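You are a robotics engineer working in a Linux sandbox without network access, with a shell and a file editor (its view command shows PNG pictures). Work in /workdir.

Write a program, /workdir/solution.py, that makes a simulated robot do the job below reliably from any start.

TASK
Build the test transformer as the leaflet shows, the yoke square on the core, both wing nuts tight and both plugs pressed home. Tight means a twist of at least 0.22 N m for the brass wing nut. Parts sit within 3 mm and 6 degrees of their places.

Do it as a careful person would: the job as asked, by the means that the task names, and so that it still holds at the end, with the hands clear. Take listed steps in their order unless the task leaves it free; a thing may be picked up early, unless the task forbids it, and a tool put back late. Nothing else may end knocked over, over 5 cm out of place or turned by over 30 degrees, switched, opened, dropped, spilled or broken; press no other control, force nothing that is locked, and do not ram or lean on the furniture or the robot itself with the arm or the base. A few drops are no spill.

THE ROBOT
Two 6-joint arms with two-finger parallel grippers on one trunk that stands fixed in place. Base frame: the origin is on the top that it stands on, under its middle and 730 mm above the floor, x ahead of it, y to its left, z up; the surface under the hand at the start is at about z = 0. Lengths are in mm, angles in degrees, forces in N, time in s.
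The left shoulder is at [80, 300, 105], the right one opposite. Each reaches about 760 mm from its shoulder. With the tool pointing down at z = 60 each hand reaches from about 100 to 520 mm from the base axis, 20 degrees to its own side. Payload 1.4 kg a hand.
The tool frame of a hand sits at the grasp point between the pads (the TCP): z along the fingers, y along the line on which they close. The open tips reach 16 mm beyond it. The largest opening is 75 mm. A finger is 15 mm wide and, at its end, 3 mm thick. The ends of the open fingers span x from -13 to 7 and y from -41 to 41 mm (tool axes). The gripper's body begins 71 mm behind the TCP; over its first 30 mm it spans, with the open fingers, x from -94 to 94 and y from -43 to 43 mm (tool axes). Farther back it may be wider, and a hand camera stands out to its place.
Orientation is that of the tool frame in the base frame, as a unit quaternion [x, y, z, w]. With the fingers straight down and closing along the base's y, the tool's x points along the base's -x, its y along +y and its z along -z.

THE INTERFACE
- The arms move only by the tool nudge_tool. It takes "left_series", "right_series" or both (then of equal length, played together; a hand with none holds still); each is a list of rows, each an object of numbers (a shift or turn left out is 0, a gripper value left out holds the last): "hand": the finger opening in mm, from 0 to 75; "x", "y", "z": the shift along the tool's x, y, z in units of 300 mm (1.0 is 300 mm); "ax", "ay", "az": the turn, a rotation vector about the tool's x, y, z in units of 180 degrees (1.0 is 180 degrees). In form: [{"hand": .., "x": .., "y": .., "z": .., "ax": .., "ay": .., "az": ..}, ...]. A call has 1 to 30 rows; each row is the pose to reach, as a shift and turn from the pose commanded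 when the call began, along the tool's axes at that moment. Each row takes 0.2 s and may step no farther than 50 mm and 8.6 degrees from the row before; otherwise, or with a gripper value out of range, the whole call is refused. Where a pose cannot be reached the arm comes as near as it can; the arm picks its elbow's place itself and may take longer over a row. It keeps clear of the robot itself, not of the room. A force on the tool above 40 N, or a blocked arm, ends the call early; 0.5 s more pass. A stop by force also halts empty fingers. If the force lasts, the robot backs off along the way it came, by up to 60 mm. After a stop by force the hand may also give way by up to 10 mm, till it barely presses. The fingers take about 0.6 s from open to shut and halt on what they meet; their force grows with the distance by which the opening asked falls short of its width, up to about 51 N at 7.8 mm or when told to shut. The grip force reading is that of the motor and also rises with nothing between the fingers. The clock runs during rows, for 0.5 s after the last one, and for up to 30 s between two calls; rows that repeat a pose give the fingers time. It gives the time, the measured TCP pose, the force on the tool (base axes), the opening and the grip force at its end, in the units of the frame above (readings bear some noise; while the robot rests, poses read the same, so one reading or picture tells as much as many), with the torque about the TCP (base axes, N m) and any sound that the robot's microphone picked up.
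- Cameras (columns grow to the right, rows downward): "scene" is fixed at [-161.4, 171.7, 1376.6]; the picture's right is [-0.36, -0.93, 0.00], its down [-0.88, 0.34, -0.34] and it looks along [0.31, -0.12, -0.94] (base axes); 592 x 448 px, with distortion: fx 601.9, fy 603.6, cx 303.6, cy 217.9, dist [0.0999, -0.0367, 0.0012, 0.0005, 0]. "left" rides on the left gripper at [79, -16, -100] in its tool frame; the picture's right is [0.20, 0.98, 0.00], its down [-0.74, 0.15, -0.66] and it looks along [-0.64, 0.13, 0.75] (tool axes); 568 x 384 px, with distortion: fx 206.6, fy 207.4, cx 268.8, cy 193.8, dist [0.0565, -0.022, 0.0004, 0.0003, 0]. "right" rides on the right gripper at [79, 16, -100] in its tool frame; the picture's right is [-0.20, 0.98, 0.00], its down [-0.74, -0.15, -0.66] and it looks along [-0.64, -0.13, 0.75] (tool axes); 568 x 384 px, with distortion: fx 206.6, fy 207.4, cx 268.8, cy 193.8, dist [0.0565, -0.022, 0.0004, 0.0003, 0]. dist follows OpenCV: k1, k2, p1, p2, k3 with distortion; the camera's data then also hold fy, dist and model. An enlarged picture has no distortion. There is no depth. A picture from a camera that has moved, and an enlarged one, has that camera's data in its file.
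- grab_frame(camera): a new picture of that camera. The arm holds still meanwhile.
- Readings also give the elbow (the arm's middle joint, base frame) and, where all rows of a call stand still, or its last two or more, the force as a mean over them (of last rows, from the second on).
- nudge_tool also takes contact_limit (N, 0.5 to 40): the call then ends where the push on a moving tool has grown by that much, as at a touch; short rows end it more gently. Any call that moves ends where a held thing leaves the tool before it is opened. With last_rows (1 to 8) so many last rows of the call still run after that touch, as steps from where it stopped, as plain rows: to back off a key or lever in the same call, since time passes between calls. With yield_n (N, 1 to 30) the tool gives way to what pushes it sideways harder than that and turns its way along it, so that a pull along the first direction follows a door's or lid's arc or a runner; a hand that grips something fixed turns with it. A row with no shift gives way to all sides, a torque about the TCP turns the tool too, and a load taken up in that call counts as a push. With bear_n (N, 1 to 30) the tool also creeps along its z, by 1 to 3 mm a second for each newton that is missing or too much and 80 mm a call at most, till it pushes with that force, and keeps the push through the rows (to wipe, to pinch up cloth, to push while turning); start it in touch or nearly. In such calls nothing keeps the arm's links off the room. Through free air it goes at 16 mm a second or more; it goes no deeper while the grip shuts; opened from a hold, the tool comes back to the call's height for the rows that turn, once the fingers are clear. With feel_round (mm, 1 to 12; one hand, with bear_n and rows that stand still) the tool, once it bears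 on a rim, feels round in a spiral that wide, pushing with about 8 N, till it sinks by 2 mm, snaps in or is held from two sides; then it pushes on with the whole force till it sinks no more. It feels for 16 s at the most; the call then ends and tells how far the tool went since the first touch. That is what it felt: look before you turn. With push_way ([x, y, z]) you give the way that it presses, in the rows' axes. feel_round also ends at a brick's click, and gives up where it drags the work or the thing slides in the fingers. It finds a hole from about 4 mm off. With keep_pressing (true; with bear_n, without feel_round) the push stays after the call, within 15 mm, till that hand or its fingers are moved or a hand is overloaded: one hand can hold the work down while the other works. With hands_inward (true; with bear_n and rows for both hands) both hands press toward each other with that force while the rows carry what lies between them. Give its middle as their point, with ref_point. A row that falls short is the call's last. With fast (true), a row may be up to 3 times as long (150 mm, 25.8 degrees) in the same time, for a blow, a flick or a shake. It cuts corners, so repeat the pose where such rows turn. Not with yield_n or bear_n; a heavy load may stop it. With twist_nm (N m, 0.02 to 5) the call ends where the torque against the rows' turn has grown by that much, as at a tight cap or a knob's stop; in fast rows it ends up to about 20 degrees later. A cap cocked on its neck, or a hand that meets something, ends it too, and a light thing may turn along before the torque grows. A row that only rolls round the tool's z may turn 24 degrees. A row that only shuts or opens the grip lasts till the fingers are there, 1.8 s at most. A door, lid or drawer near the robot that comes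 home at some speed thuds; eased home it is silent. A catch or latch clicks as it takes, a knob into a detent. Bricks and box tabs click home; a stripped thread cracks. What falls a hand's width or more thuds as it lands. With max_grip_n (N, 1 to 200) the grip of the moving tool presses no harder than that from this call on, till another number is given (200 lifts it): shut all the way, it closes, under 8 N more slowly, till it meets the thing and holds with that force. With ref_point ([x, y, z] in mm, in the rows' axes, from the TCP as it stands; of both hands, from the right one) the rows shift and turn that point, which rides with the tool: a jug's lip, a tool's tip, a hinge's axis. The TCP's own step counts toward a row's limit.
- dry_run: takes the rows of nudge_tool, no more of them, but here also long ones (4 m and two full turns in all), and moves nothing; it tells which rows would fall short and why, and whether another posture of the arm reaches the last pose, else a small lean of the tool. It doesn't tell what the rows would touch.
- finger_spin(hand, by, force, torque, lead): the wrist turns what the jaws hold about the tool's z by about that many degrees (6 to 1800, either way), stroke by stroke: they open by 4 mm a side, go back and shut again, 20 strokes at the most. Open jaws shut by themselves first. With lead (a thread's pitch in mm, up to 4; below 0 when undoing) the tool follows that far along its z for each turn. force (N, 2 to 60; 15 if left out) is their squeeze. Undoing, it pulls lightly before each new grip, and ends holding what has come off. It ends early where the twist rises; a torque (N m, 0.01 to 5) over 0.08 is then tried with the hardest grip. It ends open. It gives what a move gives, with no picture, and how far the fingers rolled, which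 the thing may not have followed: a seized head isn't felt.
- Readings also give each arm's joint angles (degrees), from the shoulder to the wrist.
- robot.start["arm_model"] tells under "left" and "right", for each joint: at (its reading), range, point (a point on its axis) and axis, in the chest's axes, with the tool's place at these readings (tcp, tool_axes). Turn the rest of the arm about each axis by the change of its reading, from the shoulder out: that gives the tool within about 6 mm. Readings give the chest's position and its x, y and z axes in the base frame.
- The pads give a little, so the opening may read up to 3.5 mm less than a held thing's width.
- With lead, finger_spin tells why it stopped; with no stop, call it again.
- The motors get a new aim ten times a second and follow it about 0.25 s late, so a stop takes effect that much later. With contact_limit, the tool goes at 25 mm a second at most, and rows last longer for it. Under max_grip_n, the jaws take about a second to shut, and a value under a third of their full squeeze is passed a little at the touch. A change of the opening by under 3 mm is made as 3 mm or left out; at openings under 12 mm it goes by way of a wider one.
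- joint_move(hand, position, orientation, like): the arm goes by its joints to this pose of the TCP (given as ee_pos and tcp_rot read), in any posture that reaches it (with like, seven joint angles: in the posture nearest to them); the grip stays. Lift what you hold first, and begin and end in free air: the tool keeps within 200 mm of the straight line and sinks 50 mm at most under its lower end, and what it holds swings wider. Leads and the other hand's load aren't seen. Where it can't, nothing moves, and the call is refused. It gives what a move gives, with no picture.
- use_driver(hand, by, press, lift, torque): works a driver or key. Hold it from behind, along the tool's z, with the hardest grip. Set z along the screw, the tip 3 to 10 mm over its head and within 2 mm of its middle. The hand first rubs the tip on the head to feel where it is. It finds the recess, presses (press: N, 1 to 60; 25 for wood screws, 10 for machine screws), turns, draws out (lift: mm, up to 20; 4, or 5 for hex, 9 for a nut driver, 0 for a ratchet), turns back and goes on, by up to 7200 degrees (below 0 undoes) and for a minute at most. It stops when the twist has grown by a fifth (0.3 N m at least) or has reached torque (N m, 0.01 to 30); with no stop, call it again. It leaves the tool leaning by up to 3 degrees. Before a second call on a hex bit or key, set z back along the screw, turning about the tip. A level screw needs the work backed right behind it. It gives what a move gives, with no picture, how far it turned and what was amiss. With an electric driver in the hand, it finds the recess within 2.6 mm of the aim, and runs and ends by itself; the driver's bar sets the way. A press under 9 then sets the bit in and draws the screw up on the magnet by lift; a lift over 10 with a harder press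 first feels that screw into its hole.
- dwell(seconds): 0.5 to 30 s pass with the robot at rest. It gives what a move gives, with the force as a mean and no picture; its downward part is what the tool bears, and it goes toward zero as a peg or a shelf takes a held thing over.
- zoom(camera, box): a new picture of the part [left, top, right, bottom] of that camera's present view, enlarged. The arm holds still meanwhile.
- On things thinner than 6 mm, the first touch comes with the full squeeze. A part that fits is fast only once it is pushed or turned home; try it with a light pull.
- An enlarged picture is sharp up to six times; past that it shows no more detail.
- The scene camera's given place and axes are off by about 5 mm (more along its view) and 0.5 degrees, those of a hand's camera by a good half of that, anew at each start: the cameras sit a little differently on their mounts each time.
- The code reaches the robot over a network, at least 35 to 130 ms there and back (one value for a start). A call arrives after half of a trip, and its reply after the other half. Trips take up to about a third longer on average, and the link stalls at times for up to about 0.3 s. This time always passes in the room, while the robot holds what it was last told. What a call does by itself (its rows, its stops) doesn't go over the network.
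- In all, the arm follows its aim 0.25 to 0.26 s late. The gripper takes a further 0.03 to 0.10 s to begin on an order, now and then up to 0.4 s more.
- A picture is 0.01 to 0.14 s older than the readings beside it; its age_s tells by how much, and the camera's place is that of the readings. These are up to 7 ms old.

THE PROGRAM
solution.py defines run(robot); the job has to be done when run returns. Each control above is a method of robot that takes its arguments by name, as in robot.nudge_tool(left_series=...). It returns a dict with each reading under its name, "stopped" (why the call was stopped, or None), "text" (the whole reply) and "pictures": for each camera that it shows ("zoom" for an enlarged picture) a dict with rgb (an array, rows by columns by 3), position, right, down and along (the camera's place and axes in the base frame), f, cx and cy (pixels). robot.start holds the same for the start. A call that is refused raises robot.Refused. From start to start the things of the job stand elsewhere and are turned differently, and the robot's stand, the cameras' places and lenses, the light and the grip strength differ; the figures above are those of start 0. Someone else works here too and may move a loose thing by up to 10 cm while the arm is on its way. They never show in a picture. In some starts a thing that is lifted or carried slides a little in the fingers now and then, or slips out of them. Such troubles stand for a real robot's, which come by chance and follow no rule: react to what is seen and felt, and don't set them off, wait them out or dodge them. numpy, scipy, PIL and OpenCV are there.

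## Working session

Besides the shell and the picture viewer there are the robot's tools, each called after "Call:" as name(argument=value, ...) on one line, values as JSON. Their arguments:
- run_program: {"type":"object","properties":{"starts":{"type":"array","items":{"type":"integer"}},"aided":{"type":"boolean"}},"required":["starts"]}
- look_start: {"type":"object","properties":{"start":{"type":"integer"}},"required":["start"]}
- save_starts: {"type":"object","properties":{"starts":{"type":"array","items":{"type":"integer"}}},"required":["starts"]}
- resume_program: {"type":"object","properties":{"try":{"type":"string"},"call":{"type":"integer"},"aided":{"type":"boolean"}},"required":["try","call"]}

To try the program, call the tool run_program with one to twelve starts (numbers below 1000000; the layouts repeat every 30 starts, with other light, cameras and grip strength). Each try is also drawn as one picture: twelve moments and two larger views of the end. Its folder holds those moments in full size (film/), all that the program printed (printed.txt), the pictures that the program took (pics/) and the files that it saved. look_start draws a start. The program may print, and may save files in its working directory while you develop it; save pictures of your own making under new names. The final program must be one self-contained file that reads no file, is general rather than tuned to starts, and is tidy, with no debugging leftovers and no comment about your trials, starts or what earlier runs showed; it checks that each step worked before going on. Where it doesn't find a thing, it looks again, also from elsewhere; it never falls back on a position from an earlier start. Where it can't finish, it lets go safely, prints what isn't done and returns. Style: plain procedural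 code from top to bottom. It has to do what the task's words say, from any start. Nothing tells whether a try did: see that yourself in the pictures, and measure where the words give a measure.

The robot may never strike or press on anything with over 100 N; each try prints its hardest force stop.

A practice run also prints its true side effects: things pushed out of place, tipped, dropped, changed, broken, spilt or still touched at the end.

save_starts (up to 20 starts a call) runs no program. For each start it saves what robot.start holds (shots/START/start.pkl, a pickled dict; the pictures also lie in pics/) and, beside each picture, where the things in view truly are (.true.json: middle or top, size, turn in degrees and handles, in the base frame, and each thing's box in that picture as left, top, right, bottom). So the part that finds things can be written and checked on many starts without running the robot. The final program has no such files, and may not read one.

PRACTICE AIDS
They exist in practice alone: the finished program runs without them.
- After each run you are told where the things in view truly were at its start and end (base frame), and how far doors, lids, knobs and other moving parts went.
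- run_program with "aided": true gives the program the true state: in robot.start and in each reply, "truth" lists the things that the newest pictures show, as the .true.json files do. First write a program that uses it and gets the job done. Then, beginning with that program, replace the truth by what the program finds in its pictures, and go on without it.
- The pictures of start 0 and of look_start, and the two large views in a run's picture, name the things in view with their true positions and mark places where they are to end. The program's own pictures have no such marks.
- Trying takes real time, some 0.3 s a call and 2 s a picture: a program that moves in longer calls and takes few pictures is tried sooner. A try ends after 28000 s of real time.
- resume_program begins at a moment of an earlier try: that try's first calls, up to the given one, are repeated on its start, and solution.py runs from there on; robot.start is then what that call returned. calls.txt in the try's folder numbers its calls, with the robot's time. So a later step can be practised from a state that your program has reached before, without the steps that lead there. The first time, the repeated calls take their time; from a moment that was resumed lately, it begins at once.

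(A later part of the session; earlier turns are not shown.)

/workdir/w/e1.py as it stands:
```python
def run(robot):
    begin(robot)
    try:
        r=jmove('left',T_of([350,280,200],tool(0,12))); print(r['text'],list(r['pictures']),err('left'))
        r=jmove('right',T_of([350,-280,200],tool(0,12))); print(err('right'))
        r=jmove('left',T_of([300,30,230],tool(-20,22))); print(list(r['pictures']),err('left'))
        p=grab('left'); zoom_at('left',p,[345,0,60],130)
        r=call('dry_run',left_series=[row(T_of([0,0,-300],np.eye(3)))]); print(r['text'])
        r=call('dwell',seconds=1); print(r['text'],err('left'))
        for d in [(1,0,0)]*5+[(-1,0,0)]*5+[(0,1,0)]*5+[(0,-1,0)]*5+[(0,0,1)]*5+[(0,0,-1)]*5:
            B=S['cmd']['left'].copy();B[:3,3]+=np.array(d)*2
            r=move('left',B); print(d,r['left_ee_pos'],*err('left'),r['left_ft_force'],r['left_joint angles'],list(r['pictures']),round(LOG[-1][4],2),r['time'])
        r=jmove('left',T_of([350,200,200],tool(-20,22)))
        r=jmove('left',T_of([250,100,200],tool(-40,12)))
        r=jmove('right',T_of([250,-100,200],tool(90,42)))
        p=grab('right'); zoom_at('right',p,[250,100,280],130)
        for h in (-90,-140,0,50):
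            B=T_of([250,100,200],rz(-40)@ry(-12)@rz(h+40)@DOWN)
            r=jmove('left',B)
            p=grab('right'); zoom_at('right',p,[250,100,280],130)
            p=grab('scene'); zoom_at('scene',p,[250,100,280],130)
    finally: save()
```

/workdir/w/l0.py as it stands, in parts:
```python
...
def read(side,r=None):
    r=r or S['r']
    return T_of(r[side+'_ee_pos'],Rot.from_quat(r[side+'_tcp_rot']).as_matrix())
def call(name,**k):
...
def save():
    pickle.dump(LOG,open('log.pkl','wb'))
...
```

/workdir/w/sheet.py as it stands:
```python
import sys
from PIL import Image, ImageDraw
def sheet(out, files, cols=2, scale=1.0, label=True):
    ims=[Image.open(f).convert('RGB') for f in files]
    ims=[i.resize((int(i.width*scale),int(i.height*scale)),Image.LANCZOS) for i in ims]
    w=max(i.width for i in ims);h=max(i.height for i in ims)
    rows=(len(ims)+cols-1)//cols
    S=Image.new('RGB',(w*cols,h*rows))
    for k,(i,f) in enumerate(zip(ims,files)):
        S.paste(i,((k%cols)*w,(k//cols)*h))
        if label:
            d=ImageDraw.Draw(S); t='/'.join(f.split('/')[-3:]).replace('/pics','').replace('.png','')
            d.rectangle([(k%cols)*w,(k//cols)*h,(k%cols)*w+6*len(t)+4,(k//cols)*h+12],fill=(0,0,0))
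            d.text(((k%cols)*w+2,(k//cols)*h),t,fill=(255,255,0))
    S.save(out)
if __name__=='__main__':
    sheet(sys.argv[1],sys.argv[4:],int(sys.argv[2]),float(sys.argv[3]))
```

View /workdir/w/a.png

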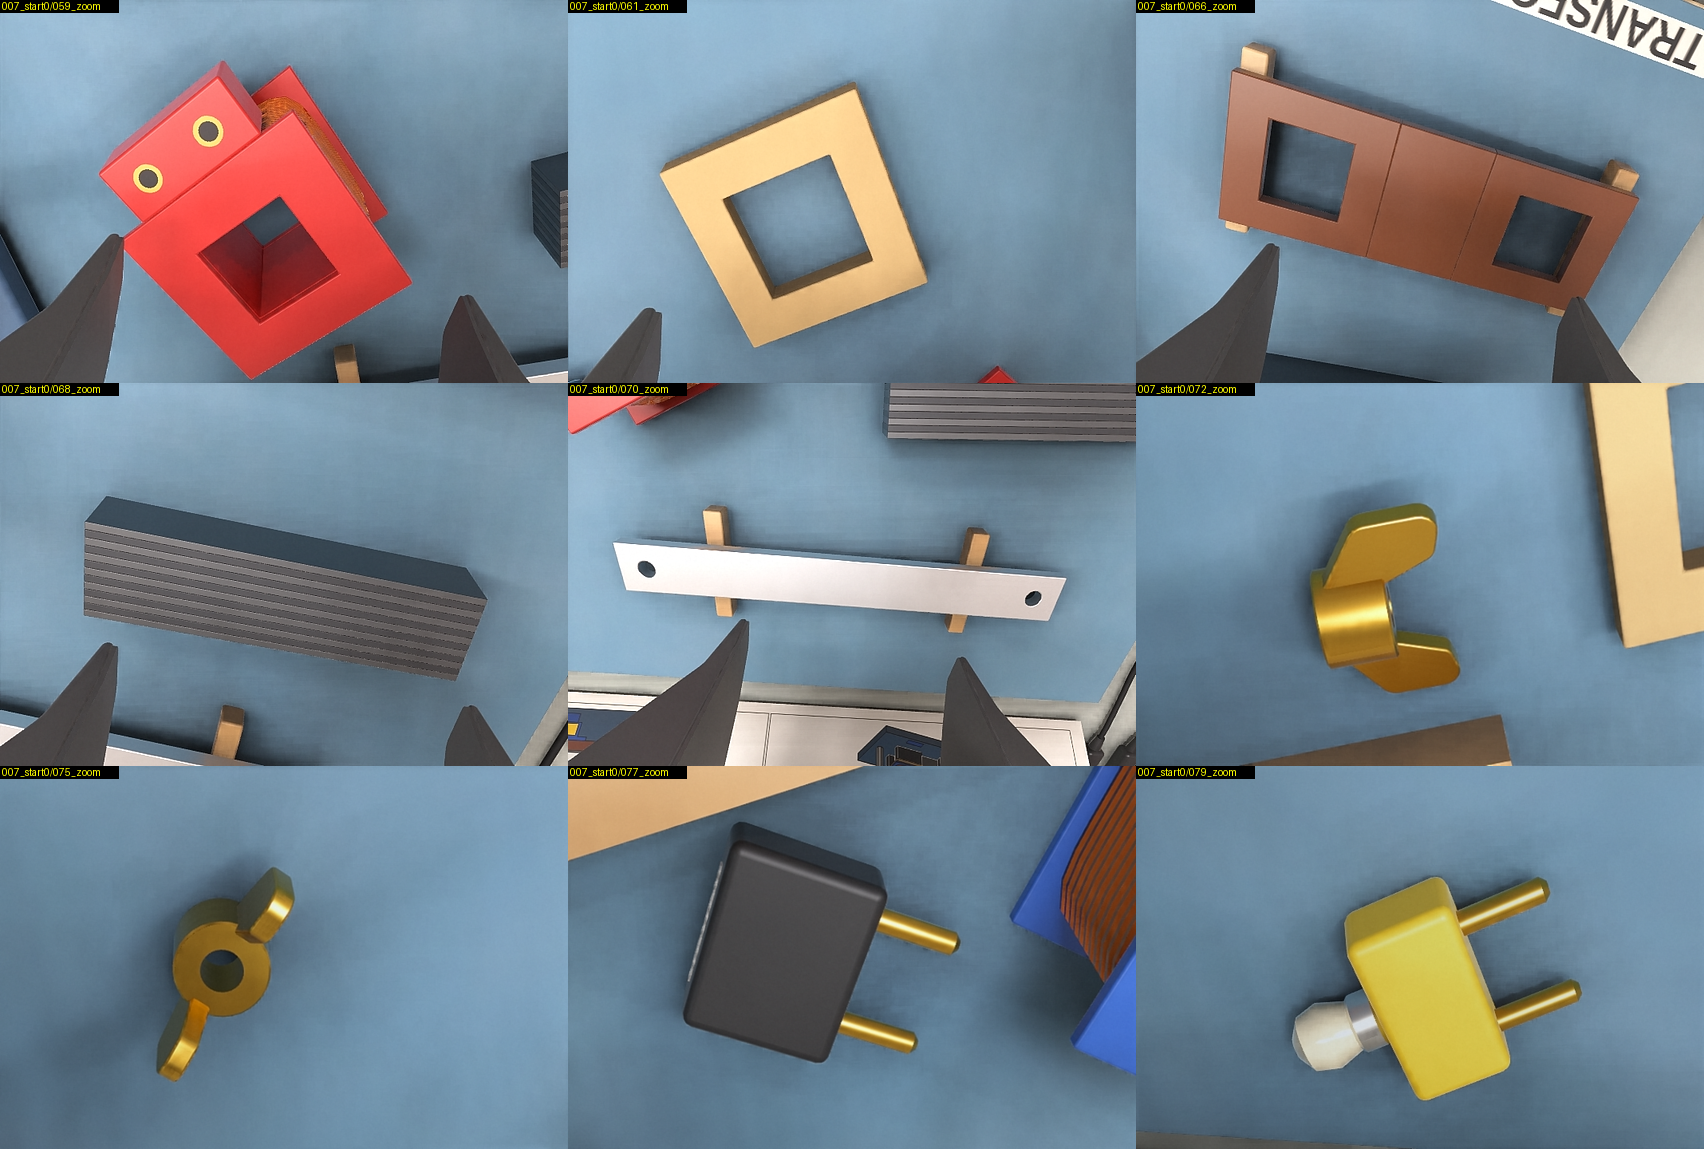

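View /workdir/w/b.png

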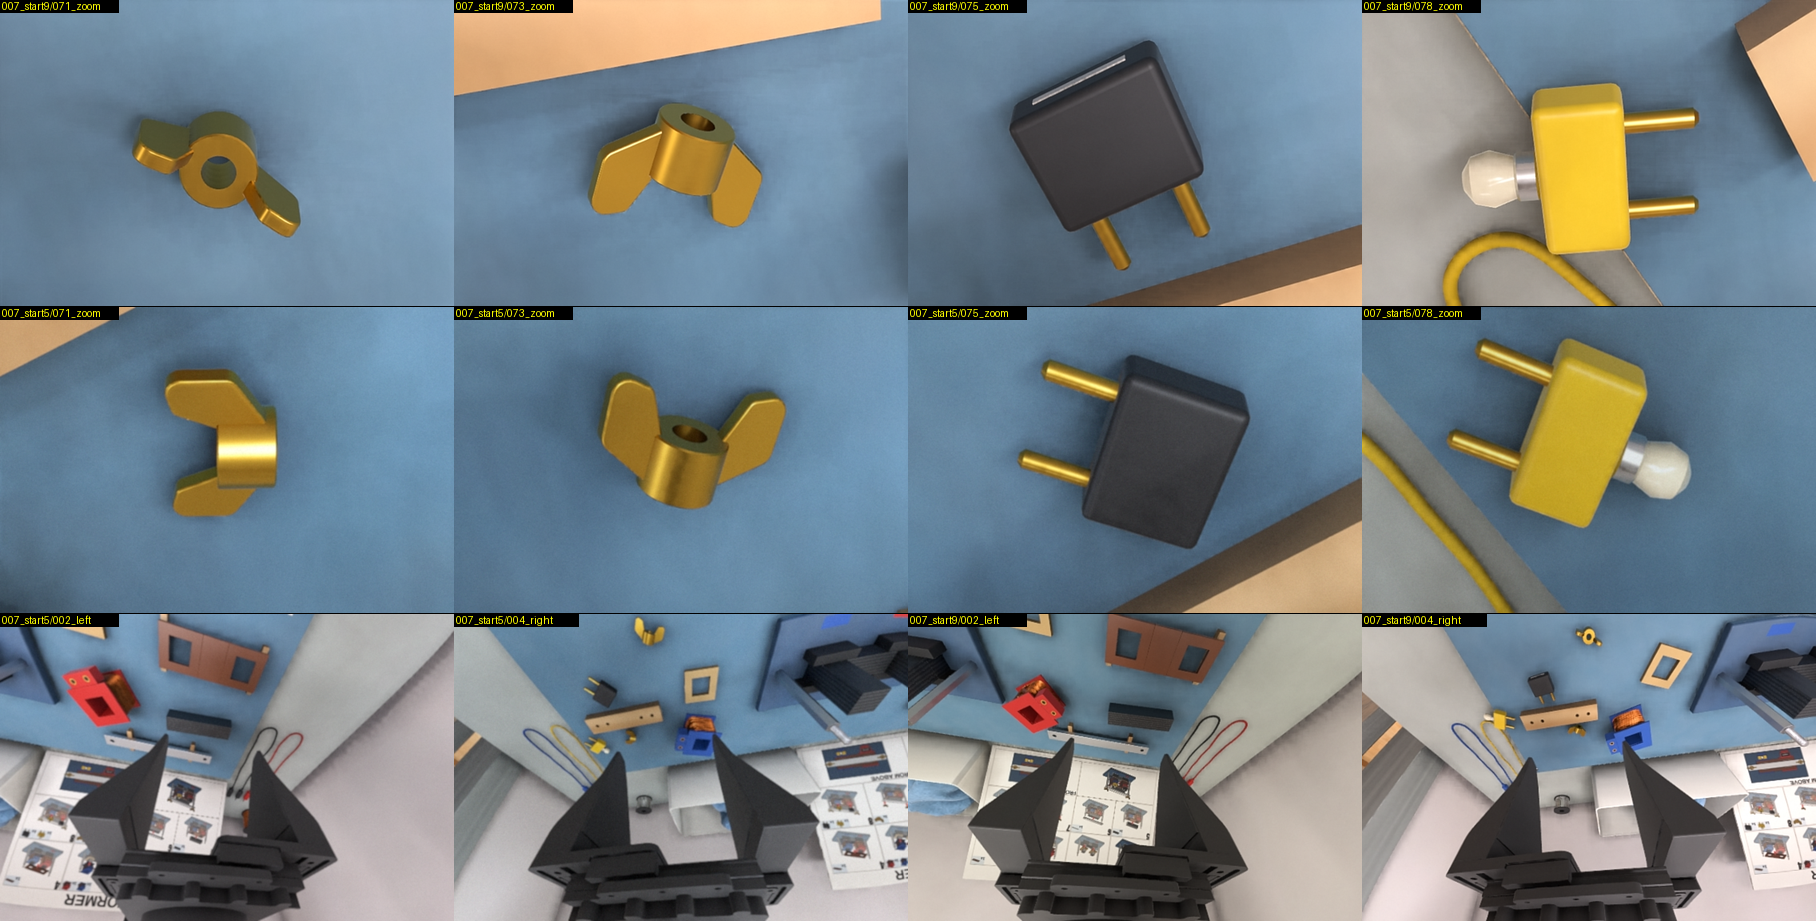

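```bash
mkdir -p /workdir/src; cd /workdir; cat > src/00_head.py <<'EOF'
"""Builds the test transformer of the leaflet with two arms and their hand cameras.

Every part is a small solid model whose edges are fitted to enlarged pictures. The
fits also calibrate the arms, whose readings are off by degrees, and guide each part
onto its place. Lengths are in mm, angles in degrees, poses are 4 x 4 matrices.
"""
import cv2
import numpy as np
from scipy.spatial import ConvexHull
from scipy.spatial.transform import Rotation

cv2.setNumThreads(1)
EYE = np.eye(4)
SIDES = ("left", "right")
S = {}  # all that is known at present: readings, commands, calibration, parts


# ---------------------------------------------------------------- poses

def shift(x=0.0, y=0.0, z=0.0):
    pose = np.eye(4)
    pose[:3, 3] = x, y, z
    return pose


def turn(axis, degrees):
    i, j = {"x": (1, 2), "y": (2, 0), "z": (0, 1)}[axis]
    pose = np.eye(4)
    pose[i, i] = pose[j, j] = np.cos(np.radians(degrees))
    pose[j, i] = np.sin(np.radians(degrees))
    pose[i, j] = -pose[j, i]
    return pose


def inv(pose):
    back = np.eye(4)
    back[:3, :3] = pose[:3, :3].T
    back[:3, 3] = -pose[:3, :3].T @ pose[:3, 3]
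    return back


def apply(pose, points):
    return np.asarray(points, float) @ pose[:3, :3].T + pose[:3, 3]


def from_six(six):
    """The pose of a shift and a rotation vector."""
    pose = shift(*six[:3])
    pose[:3, :3] = cv2.Rodrigues(np.radians(np.asarray(six[3:], float)))[0]
    return pose


def to_six(pose):
    return np.r_[pose[:3, 3], np.degrees(Rotation.from_matrix(pose[:3, :3]).as_rotvec())]


def between(a, b, share):
    return a @ from_six(share * to_six(inv(a) @ b))


def apart(a, b):
    """How far two poses are from each other: (mm, degrees)."""
    six = to_six(inv(a) @ b)
    return norm(six[:3]), norm(six[3:])


def norm(v):
    return np.linalg.norm(v, axis=-1)


def unit(v):
    return v / np.maximum(norm(v), 1e-9)[..., None]


def wrap(degrees, period=360.0):
    return (degrees + period / 2) % period - period / 2


def bearing(v):
    return np.degrees(np.arctan2(v[1], v[0]))


EOF
cat > src/10_shapes.py <<'EOF'
# ---------------------------------------------------------------- solid models

def block(x, y, z, rounded=0.0):
    """The corner points of a box with these ranges."""
    corners = np.array([(a, b, c) for a in x for b in y for c in z], float)
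    if not rounded:
        return corners
    out = np.sign(corners - corners.mean(0))
    ways = unit(np.array([(a, b, 3 - a - b) for a in range(4) for b in range(4 - a)], float))
    return (corners[:, None] + rounded * out[:, None] * (ways - 1)).reshape(-1, 3)


def rod(x, y, rings, facets=24, start=0.0):
    """The points of an upright round body with rings of (radius, z)."""
    a = np.radians(start + np.arange(facets) * 360 / facets)
    return np.vstack([np.c_[x + r * np.cos(a), y + r * np.sin(a), np.full(facets, z)] for r, z in rings])


def faces_of(points):
    planes = ConvexHull(points).equations
    return planes[np.unique(planes.round(4), axis=0, return_index=True)[1]]


def edges_of(points, spacing):
    """Samples of a convex body's edges: point, direction, both faces' normals, length, sharpness."""
    hull, rows = ConvexHull(points), []
    for i, corners in enumerate(hull.simplices):
        for k, j in enumerate(hull.neighbors[i]):
            n1, n2 = hull.equations[i, :3], hull.equations[j, :3]
            if j > i and n1 @ n2 < 0.9999:
                a, b = points[corners[k - 1]], points[corners[k - 2]]
                count = int(np.ceil(norm(b - a) / spacing))
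                along = a + (b - a) * ((np.arange(count) + 0.5) / count)[:, None]
                rest = np.r_[unit(b - a), n1, n2, norm(b - a) / count, n1 @ n2 < 0.6]
                rows.append(np.c_[along, np.tile(rest, (count, 1))])
    return np.vstack(rows)


def model(bodies=(), outlines=(), hollows=(), fill=(), spacing=1.5):
    """Bodies have edges and hide things, outlines and hollows have only edges, fill only hides."""
    edges = [edges_of(p, spacing) for p in (*bodies, *outlines)]
    for points in hollows:
        rim = edges_of(points, spacing)
        rim[:, 6:12] = 0
        edges.append(rim[rim[:, 13] > 0])
    solids = [*bodies, *fill]
    return {"edges": np.vstack(edges) if edges else np.zeros((0, 14)), "solids": solids,
            "faces": [faces_of(p) for p in solids],
            "balls": np.array([np.r_[p.mean(0), norm(p - p.mean(0)).max()] for p in solids])}


def pierced(x, y, z, hole, at=(0.0,)):
    """A slab with square holes along y, as the arguments of model()."""
    h = hole / 2
    cuts = [-y] + [c + s for c in at for s in (-h, h)] + [y]
    fill = [block((-x, -h), (-y, y), z), block((h, x), (-y, y), z)]
    fill += [block((-x, x), cuts[i:i + 2], z) for i in range(0, len(cuts), 2)]
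    return {"outlines": [block((-x, x), (-y, y), z)], "fill": fill,
            "hollows": [block((-h, h), (c - h, c + h), z) for c in at]}


EOF
cat > src/20_fit.py <<'EOF'
# ---------------------------------------------------------------- fitting models to pictures

def to_pixels(picture, points):
    """Where points of the camera's frame show in an enlarged picture."""
    return points[..., :2] / np.maximum(points[..., 2:], 1.0) * picture["f"] + picture["middle"]


def in_picture(picture, pixels, rim=3):
    height, width = picture["image"].shape[:2]
    return (pixels > rim).all(-1) & (pixels < (width - 1 - rim, height - 1 - rim)).all(-1)


def sample(image, pixels):
    flat = pixels.reshape(len(pixels), -1, 2).astype(np.float32)
    values = cv2.remap(image, flat, None, cv2.INTER_LINEAR, borderMode=cv2.BORDER_REPLICATE)
    return values.reshape(pixels.shape[:-1] + image.shape[2:])


def hidden(points, screens):
    """Which points of the camera's frame lie behind a solid of screens: (model, pose, growth)."""
    behind = np.zeros(len(points), bool)
    rays, depth = unit(points), norm(points)
    for shape, pose, growth in screens:
        eye = inv(pose)[:3, 3]
        for faces, centre, radius in zip(shape["faces"], apply(pose, shape["balls"][:, :3]), shape["balls"][:, 3]):
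            along, reach = rays @ centre, radius + 2 * max(growth, 0)
            near = np.flatnonzero(~behind & (centre @ centre - along ** 2 < reach ** 2) & (depth > along - reach))
            if len(near):
                height = faces[:, :3] @ eye + faces[:, 3] - growth
                slope = points[near] @ (pose[:3, :3] @ faces[:, :3].T)
                cross = -height / np.where(np.abs(slope) < 1e-9, 1e-9, slope)
                enter = np.where(slope < 0, cross, 0).max(1)
                behind[near] = enter < np.minimum(np.where(slope >= 0, cross, 1).min(1), 1)
    return behind


def seen_edges(shape, pose, picture, screens, gap=5.0, most=500):
    """The samples of a model's edges that show in the picture, about gap pixels apart."""
    edges = shape["edges"]
    sight = inv(pose)[:3, 3] - edges[:, :3]
    front1, front2 = (sight * edges[:, 6:9]).sum(1) >= 0, (sight * edges[:, 9:12]).sum(1) >= 0
    edges = edges[np.where(edges[:, 13] > 0, front1 | front2, front1 != front2)]
    points = apply(pose, edges[:, :3])
    pixels = to_pixels(picture, points)
    length = norm(to_pixels(picture, points + edges[:, 3:6] @ pose[:3, :3].T) - pixels) * edges[:, 12]
    length *= in_picture(picture, pixels) & (points[:, 2] > 10)
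    steps = np.floor(np.cumsum(length) / max(gap, length.sum() / (1.5 * most)))
    keep = np.flatnonzero(np.diff(steps, prepend=0) > 0)
    return edges[keep[~hidden(points[keep], [(shape, pose, -0.12), *screens])]]


def project_edges(edges, pose, picture):
    """The samples' pixels and the normals of the edges there."""
    points = apply(pose, edges[:, :3])
    pixels = to_pixels(picture, points)
    way = unit(to_pixels(picture, points + 0.1 * edges[:, 3:6] @ pose[:3, :3].T) - pixels)
    return pixels, way[:, ::-1] * (-1, 1)


def find_steps(picture, pixels, normals, reach):
    """The three clearest steps in colour across each sample: their offsets and their weights."""
    offsets = np.arange(-reach - 2, reach + 3, dtype=float)
    line = pixels[:, None] + offsets[:, None] * normals[:, None]
    sideways = normals[:, None, ::-1] * (-1.5, 1.5)
    profile = sum(sample(picture["image"], line + k * sideways) for k in (-1, 0, 1)) / 3
    step = norm(profile[:, 2:] - profile[:, :-2]) / 2
    a, b, c = step[:, :-2], step[:, 1:-1], step[:, 2:]
    peak = np.where((b >= a) & (b > c) & (b > picture["grain"]), b, 0)
    place = offsets[2:-2] + 0.5 * (a - c) / np.minimum(a - 2 * b + c, -1e-6)
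    best = np.argsort(-peak, axis=1)[:, :3]
    peak, place = np.take_along_axis(peak, best, 1), np.take_along_axis(place, best, 1)
    return np.where(peak > 0, place, 1e3), peak / (peak + 3 * picture["grain"]) * np.sqrt(peak / (peak[:, :1] + 1e-6))


def edge_jacobian(edges, pose, picture, normals):
    """How the samples move across their edges as the model shifts and turns in its own frame."""
    points = apply(pose, edges[:, :3])
    slope = np.c_[normals, -(normals * points[:, :2]).sum(1) / points[:, 2]] * (picture["f"] / points[:, 2:])
    slope = slope @ pose[:3, :3]
    return np.c_[slope, np.radians(np.cross(edges[:, :3], slope))]


def refine(shape, pose, pictures, screens, doubt, reaches=(8, 5, 3, 2), prior=None):
    """Fits the pose of a model in the camera's frame; doubt is the covariance of the prior pose.

    Gives the pose, the share of the visible edges that were met, their number, and what the
    pictures tell about the pose as an information matrix.
    """
    prior, stiffness = pose if prior is None else prior, np.linalg.inv(doubt)
    fit = {"pose": pose, "met": 0.0, "count": 0, "information": np.zeros((6, 6))}
    for reach in reaches:
        views = []
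        for picture in pictures:
            edges = seen_edges(shape, pose, picture, screens)
            if len(edges) > 5:
                pixels, normals = project_edges(edges, pose, picture)
                views.append((picture, edges, pixels, normals, *find_steps(picture, pixels, normals, reach)))
        if not views:
            break
        for width in (0.6 * reach, 0.45 * reach, 0.35 * reach, 0.3 * reach):
            rows, misses, weights = [], [], []
            for picture, edges, pixels, normals, place, clear in views:
                miss = place - ((to_pixels(picture, apply(pose, edges[:, :3])) - pixels) * normals).sum(1)[:, None]
                weight = clear / (1 + (miss / width) ** 2) ** 2
                best = np.arange(len(edges)), weight.argmax(1)
                rows.append(edge_jacobian(edges, pose, picture, normals))
                misses.append(miss[best])
                weights.append(weight[best])
            rows, misses, weights = np.vstack(rows), np.concatenate(misses), np.concatenate(weights)
            information = rows.T @ (rows * weights[:, None]) / max(width, 1.0) ** 2 / 2
            pull = rows.T @ (weights * misses) / max(width, 1.0) ** 2 / 2 + stiffness @ to_six(inv(pose) @ prior)
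            pose = pose @ from_six(np.linalg.solve(information + stiffness, pull))
        fit = {"pose": pose, "met": np.mean(np.abs(misses) < 1.0), "count": len(misses), "information": information}
    return fit


def prepare(shot):
    """An enlarged picture, made ready for fitting."""
    image = cv2.GaussianBlur(shot["rgb"].astype(np.float32), (0, 0), 0.8)
    grain = np.median(norm(image[::4, 2::4] - image[::4, :-2:4][:, :image[:, 2::4].shape[1]])) / 2
    return {"image": image, "f": shot["f"], "middle": np.array([shot["cx"], shot["cy"]]), "grain": 1.2 + 1.5 * grain}


EOF
cat > w/dev.py <<'EOF'
import os
os.environ['OMP_NUM_THREADS']=os.environ['OPENBLAS_NUM_THREADS']='1'
import glob,json,pickle,sys
import numpy as np
from PIL import Image
np.set_printoptions(precision=2,suppress=True,linewidth=170)
for f in sorted(glob.glob('/workdir/src/*.py')): exec(compile(open(f).read(),f,'exec'))
def cam_of(j):
    T=np.eye(4);R=np.array([j['right'],j['down'],j['along']]).T
    u,_,v=np.linalg.svd(R);T[:3,:3]=u@v;T[:3,3]=j['position'];return T
def load(f):
    j=json.load(open(f[:-4]+'.json'));j['rgb']=np.array(Image.open(f).convert('RGB'))
    if 'dist' in j:
        K=np.array([[j['f'],0,j['cx']],[0,j['fy'],j['cy']],[0,0,1]]);K2=K.copy();K2[1,1]=j['f']
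        j['rgb']=cv2.undistort(j['rgb'],K,np.array(j['dist']),None,K2)
    p=prepare(j);p['cam']=cam_of(j);p['rgb']=j['rgb'];p['file']=f
    return p
def overlay(pic,items,screens=(),scale=2,gap=4):
    im=cv2.resize(pic['rgb'],None,fx=scale,fy=scale,interpolation=cv2.INTER_CUBIC)
    for k,(shape,pose) in enumerate(items):
        others=[(s,p,-0.12) for j,(s,p) in enumerate(items) if j!=k]
        e=seen_edges(shape,pose,pic,[*screens,*others],gap=gap,most=3000)
        if not len(e): continue
        px,n=project_edges(e,pose,pic)
        pl,cl=find_steps(pic,px,n,2)
        ok=np.abs(pl).min(1)<1
        for u,o in zip(px,ok):
            cv2.circle(im,tuple(((u+.5)*scale*8-4).astype(int)),8,(0,255,0) if o else (255,0,255),-1,cv2.LINE_AA,3)
    return im
def tile(ims,cols,out):
    h=max(i.shape[0] for i in ims);w=max(i.shape[1] for i in ims)
    S_=np.zeros((h*((len(ims)+cols-1)//cols),w*cols,3),np.uint8)
    for k,i in enumerate(ims): S_[k//cols*h:k//cols*h+i.shape[0],k%cols*w:k%cols*w+i.shape[1]]=i
    Image.fromarray(S_).save(out)
def ray(pic,u,cam=None):
    cam=pic['cam'] if cam is None else cam
    return cam[:3,3],cam[:3,:3]@np.r_[(np.array(u)-pic['middle'])/pic['f'],1]
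def on_z(pic,u,z,cam=None):
    o,d=ray(pic,u,cam);return o+d*(z-o[2])/d[2]
def on_axis(pic,u,k,val,cam=None):
    o,d=ray(pic,u,cam);return o+d*(val-o[k])/d[k]
EOF
python3 - <<'EOF'
import sys; sys.path.insert(0,'/workdir/w')
from dev import *
p=load('/workdir/runs/004_start0/pics/008_zoom.png')
tile([cv2.resize(p['rgb'],None,fx=2.5,fy=2.5,interpolation=cv2.INTER_CUBIC)],1,'/workdir/w/a.png')
EOF
python3 w/sheet.py w/b.png 3 1 $(ls runs/007_start0/pics/*zoom.png | head -9)
```

```text
(no output)
```

View /workdir/w/a.png

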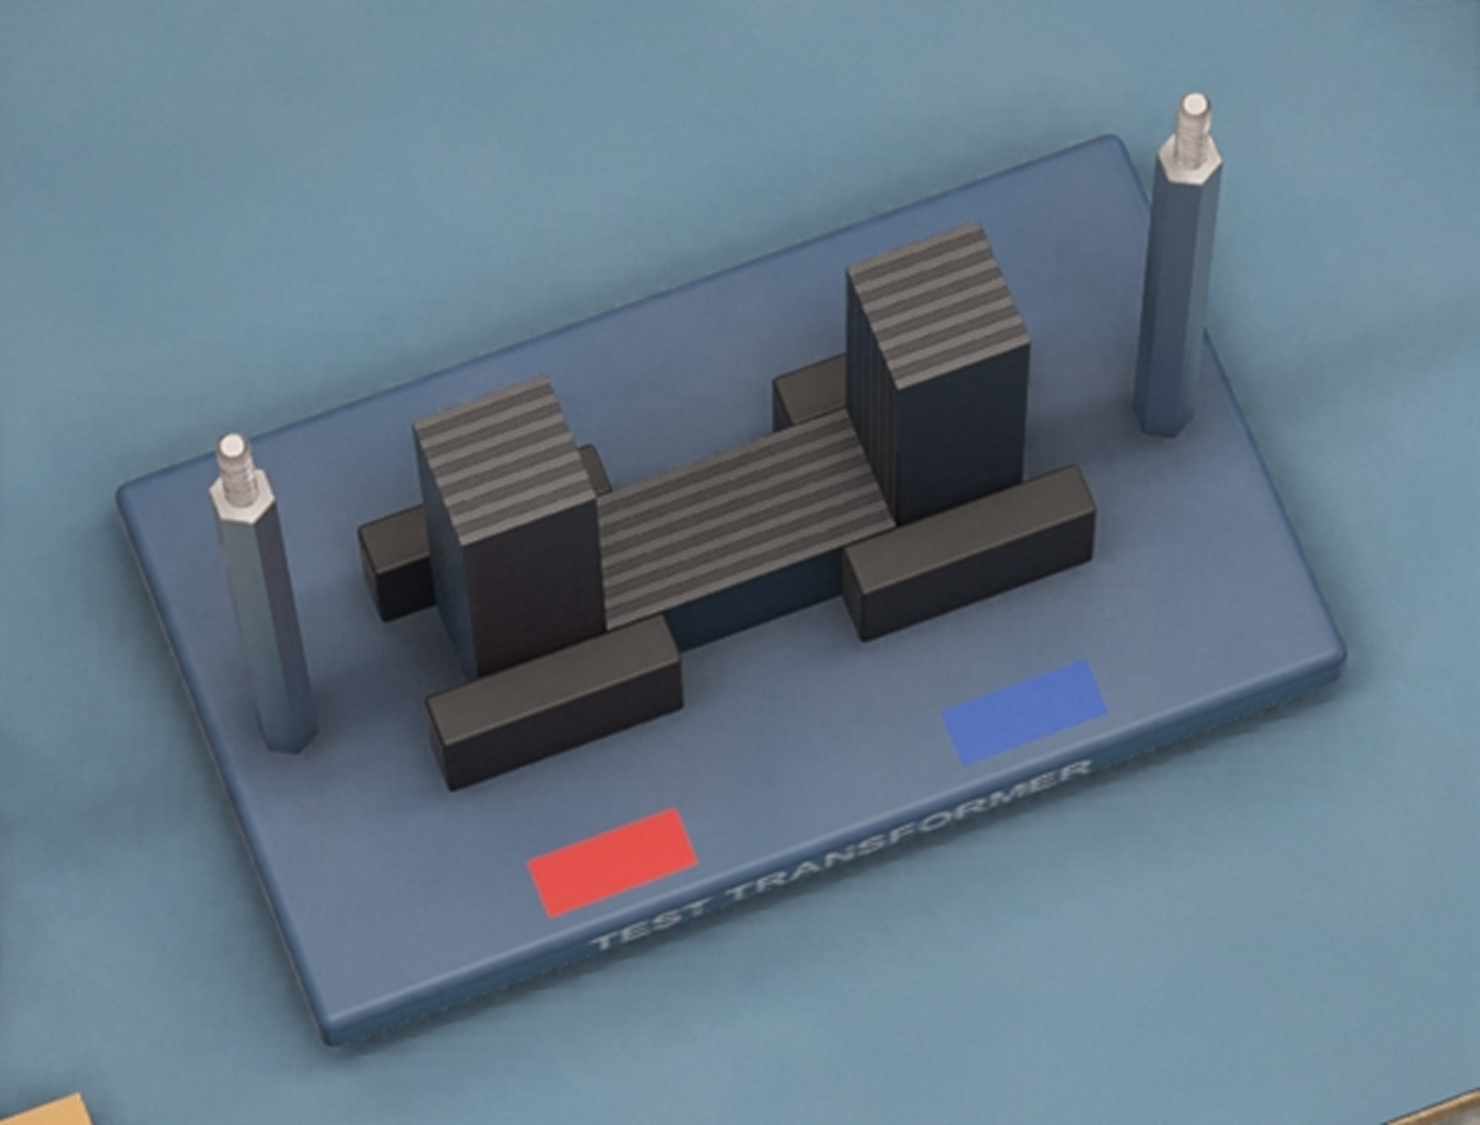

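View /workdir/w/b.png

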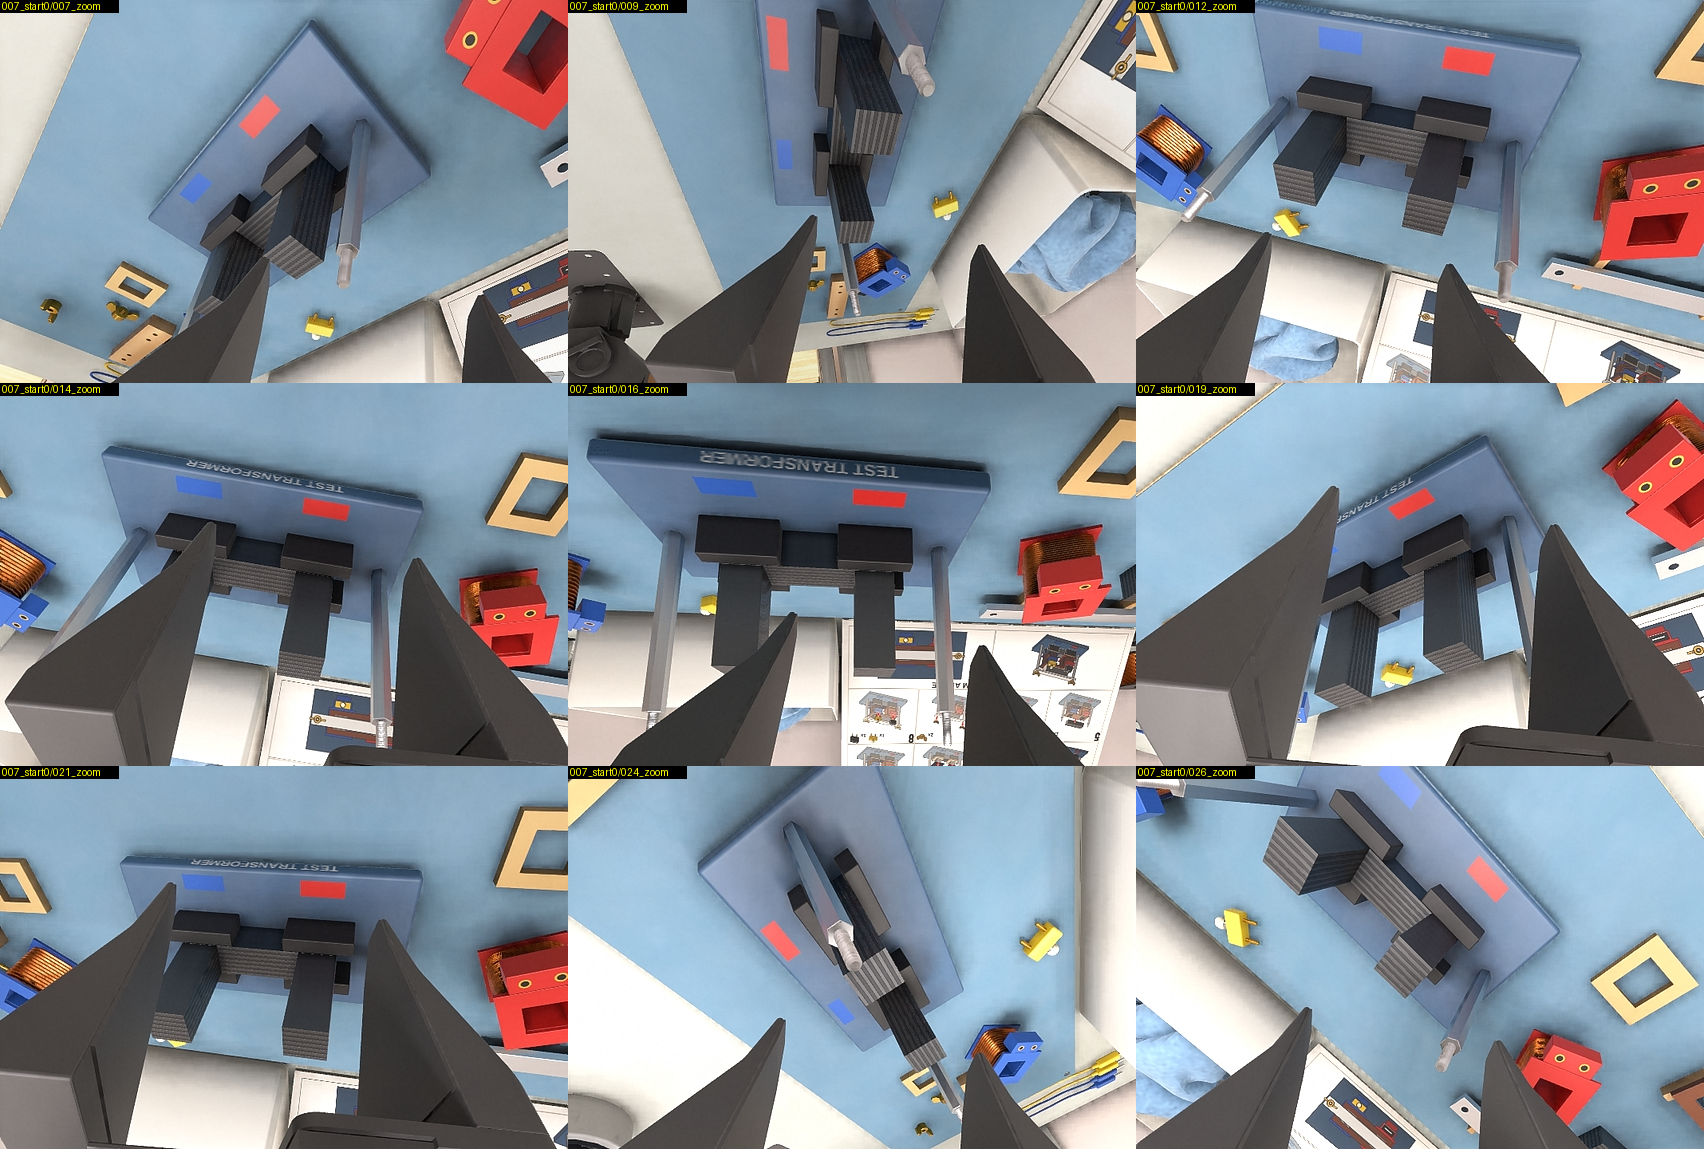

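```bash
cd /workdir; python3 - <<'EOF'
import sys; sys.path.insert(0,'/workdir/w')
from dev import *
from scipy.optimize import least_squares
p=load('/workdir/runs/004_start0/pics/008_zoom.png')
names='py zh zl zb xi xo yi yo zc z0 lx0 lx1 ly0 ly1 li lo'.split()
x0=[92,146,112,48,14,24,18,66,48,22,40,52,27,57,29,55]
def pts(v):
    py,zh,zl,zb,xi,xo,yi,yo,zc,z0,lx0,lx1,ly0,ly1,li,lo=v
    return [((233,445),(0,py,168)),((1195,103),(0,-py,168)),((242,495),(0,py,zh)),((1189,158),(0,-py,zh)),
    ((415,425),(13,lo,zl)),((547,376),(13,li,zl)),((594,496),(-13,li,zl)),((463,545),(-13,lo,zl)),
    ((847,270),(13,-li,zl)),((978,222),(13,-lo,zl)),((1030,342),(-13,-lo,zl)),((898,390),(-13,-li,zl)),
    ((606,630),(-13,li,zb)),((896,527),(-13,-li,zb)),((847,410),(13,-li,zb)),
    ((427,698),(-xi,yo,zc)),((662,615),(-xi,yi,zc)),((682,655),(-xo,yi,zc)),((444,743),(-xo,yo,zc)),((452,790),(-xo,yo,z0)),((682,708),(-xo,yi,z0)),
    ((843,548),(-xi,-yi,zc)),((1076,464),(-xi,-yo,zc)),((1095,508),(-xo,-yo,zc)),((862,592),(-xo,-yi,zc)),((866,641),(-xo,-yi,z0)),((1093,558),(-xo,-yo,z0)),
    ((358,528),(xo,yo,zc)),((377,572),(xi,yo,zc)),((385,621),(xi,yo,z0)),
    ((527,861),(-lx0,ly1,z0)),((678,807),(-lx0,ly0,z0)),((698,862),(-lx1,ly0,z0)),((551,917),(-lx1,ly1,z0)),
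    ((942,712),(-lx0,-ly0,z0)),((1089,659),(-lx0,-ly1,z0)),((1109,713),(-lx1,-ly1,z0)),((961,765),(-lx1,-ly0,z0)),
    ((116,490),(60,105,z0-1)),((1118,133),(60,-105,z0-1)),((1349,660),(-60,-105,z0-1)),((322,1030),(-60,105,z0-1)),((330,1049),(-60,105,11)),((288,736),(0,py,z0)),((1163,418),(0,-py,z0))]
def res(v):
    L=pts(v[6:]);u=(np.array([a for a,b in L])+.5)/2.5-.5;P=np.array([b for a,b in L],float)
    T=inv(p['cam'])@shift(345,0,0)@from_six(v[:6])
    return np.r_[(to_pixels(p,apply(T,P))-u).ravel(),v[:3]/10,v[3:6]/.4]
r=least_squares(res,np.r_[np.zeros(6),x0],loss='soft_l1')
print(r.x[:6],dict(zip(names,r.x[6:].round(1))),np.abs(r.fun).mean())
EOF
```

```text
[ 13.14  -0.01 -11.24   0.11  -0.17  -0.09] {'py': np.float64(90.8), 'zh': np.float64(144.5), 'zl': np.float64(118.2), 'zb': np.float64(52.0), 'xi': np.float64(13.8), 'xo': np.float64(23.3), 'yi': np.float64(18.6), 'yo': np.float64(66.2), 'zc': np.float64(52.8), 'z0': np.float64(26.0), 'lx0': np.float64(42.1), 'lx1': np.float64(54.0), 'ly0': np.float64(27.1), 'ly1': np.float64(57.6), 'li': np.float64(29.4), 'lo': np.float64(55.2)} 0.4681604954877529
```

```bash
cd /workdir; python3 - <<'EOF'
import sys; sys.path.insert(0,'/workdir/w')
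from dev import *
L=pickle.load(open('runs/006_start0/log.pkl','rb'))
def tcp(r,side):
    T=shift(*r[side+'_ee_pos']);T[:3,:3]=Rotation.from_quat(r[side+'_tcp_rot']).as_matrix();return T
last=None;Z=[]
for e in L:
    if 'left_ee_pos' in e[2]: last=e[2]
    if e[0]=='zoom': Z.append((e[1]['camera'],last))
fs=sorted(glob.glob('runs/006_start0/pics/*zoom.png'))
ims=[]
for f,(c,r) in zip(fs,Z):
    p=load(f)
    M=inv(tcp(r,c))@p['cam'] if c!='scene' else None
    if f[-12:-9] in('006','050'): print(c,M[:3].round(4).tolist())
    if f[-12:-9] in('064','054'):
        cam=inv(tcp(r,'left'))@p['cam'];print(f,cam[:3,3])
        # rectify onto a tool plane
        s=4
        g=np.mgrid[-190:40:1/s,-110:110:1/s].transpose(1,2,0)
        if f[-12:-9]=='064': P=np.stack([g[...,1],np.full(g.shape[:2],np.sign(cam[1,3])*42),g[...,0]],-1)
        else: P=np.stack([np.full(g.shape[:2],-10),g[...,1],g[...,0]],-1)
        u=to_pixels(p,apply(inv(cam),P)).astype(np.float32)
        im=cv2.remap(p['rgb'],u,None,cv2.INTER_CUBIC);im=(255*(im/255.)**.6).astype(np.uint8)
        for v in range(-180,40,20): cv2.line(im,(0,(v+190)*s),(2000,(v+190)*s),(255,255,0),1);cv2.putText(im,str(v),(2,(v+190)*s),0,.5,(255,0,0))
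        for v in range(-100,110,20): cv2.line(im,((v+110)*s,0),((v+110)*s,2000),(255,255,0),1);cv2.putText(im,str(v),((v+110)*s,14),0,.5,(255,0,0))
        ims.append(im)
tile(ims,2,'w/a.png')
p=load('runs/006_start0/pics/005_left.png')
tile([cv2.resize((255*(p['rgb'][120:]/255.)**.6).astype(np.uint8),None,fx=3,fy=3,interpolation=cv2.INTER_CUBIC)],1,'w/b.png')
EOF
```

```text
left [[0.2032, -0.7389, -0.6425, 78.7931], [0.9791, 0.1525, 0.1343, -16.6596], [-0.0012, -0.6564, 0.7544, -100.4003]]
right [[-0.2021, -0.738, -0.6439, 78.0181], [0.9794, -0.1534, -0.1315, 15.604], [-0.0017, -0.6572, 0.7537, -100.5407]]
runs/006_start0/pics/054_zoom.png [-325.35  -17.31   19.22]
runs/006_start0/pics/064_zoom.png [   9.92 -327.09   19.24]
```

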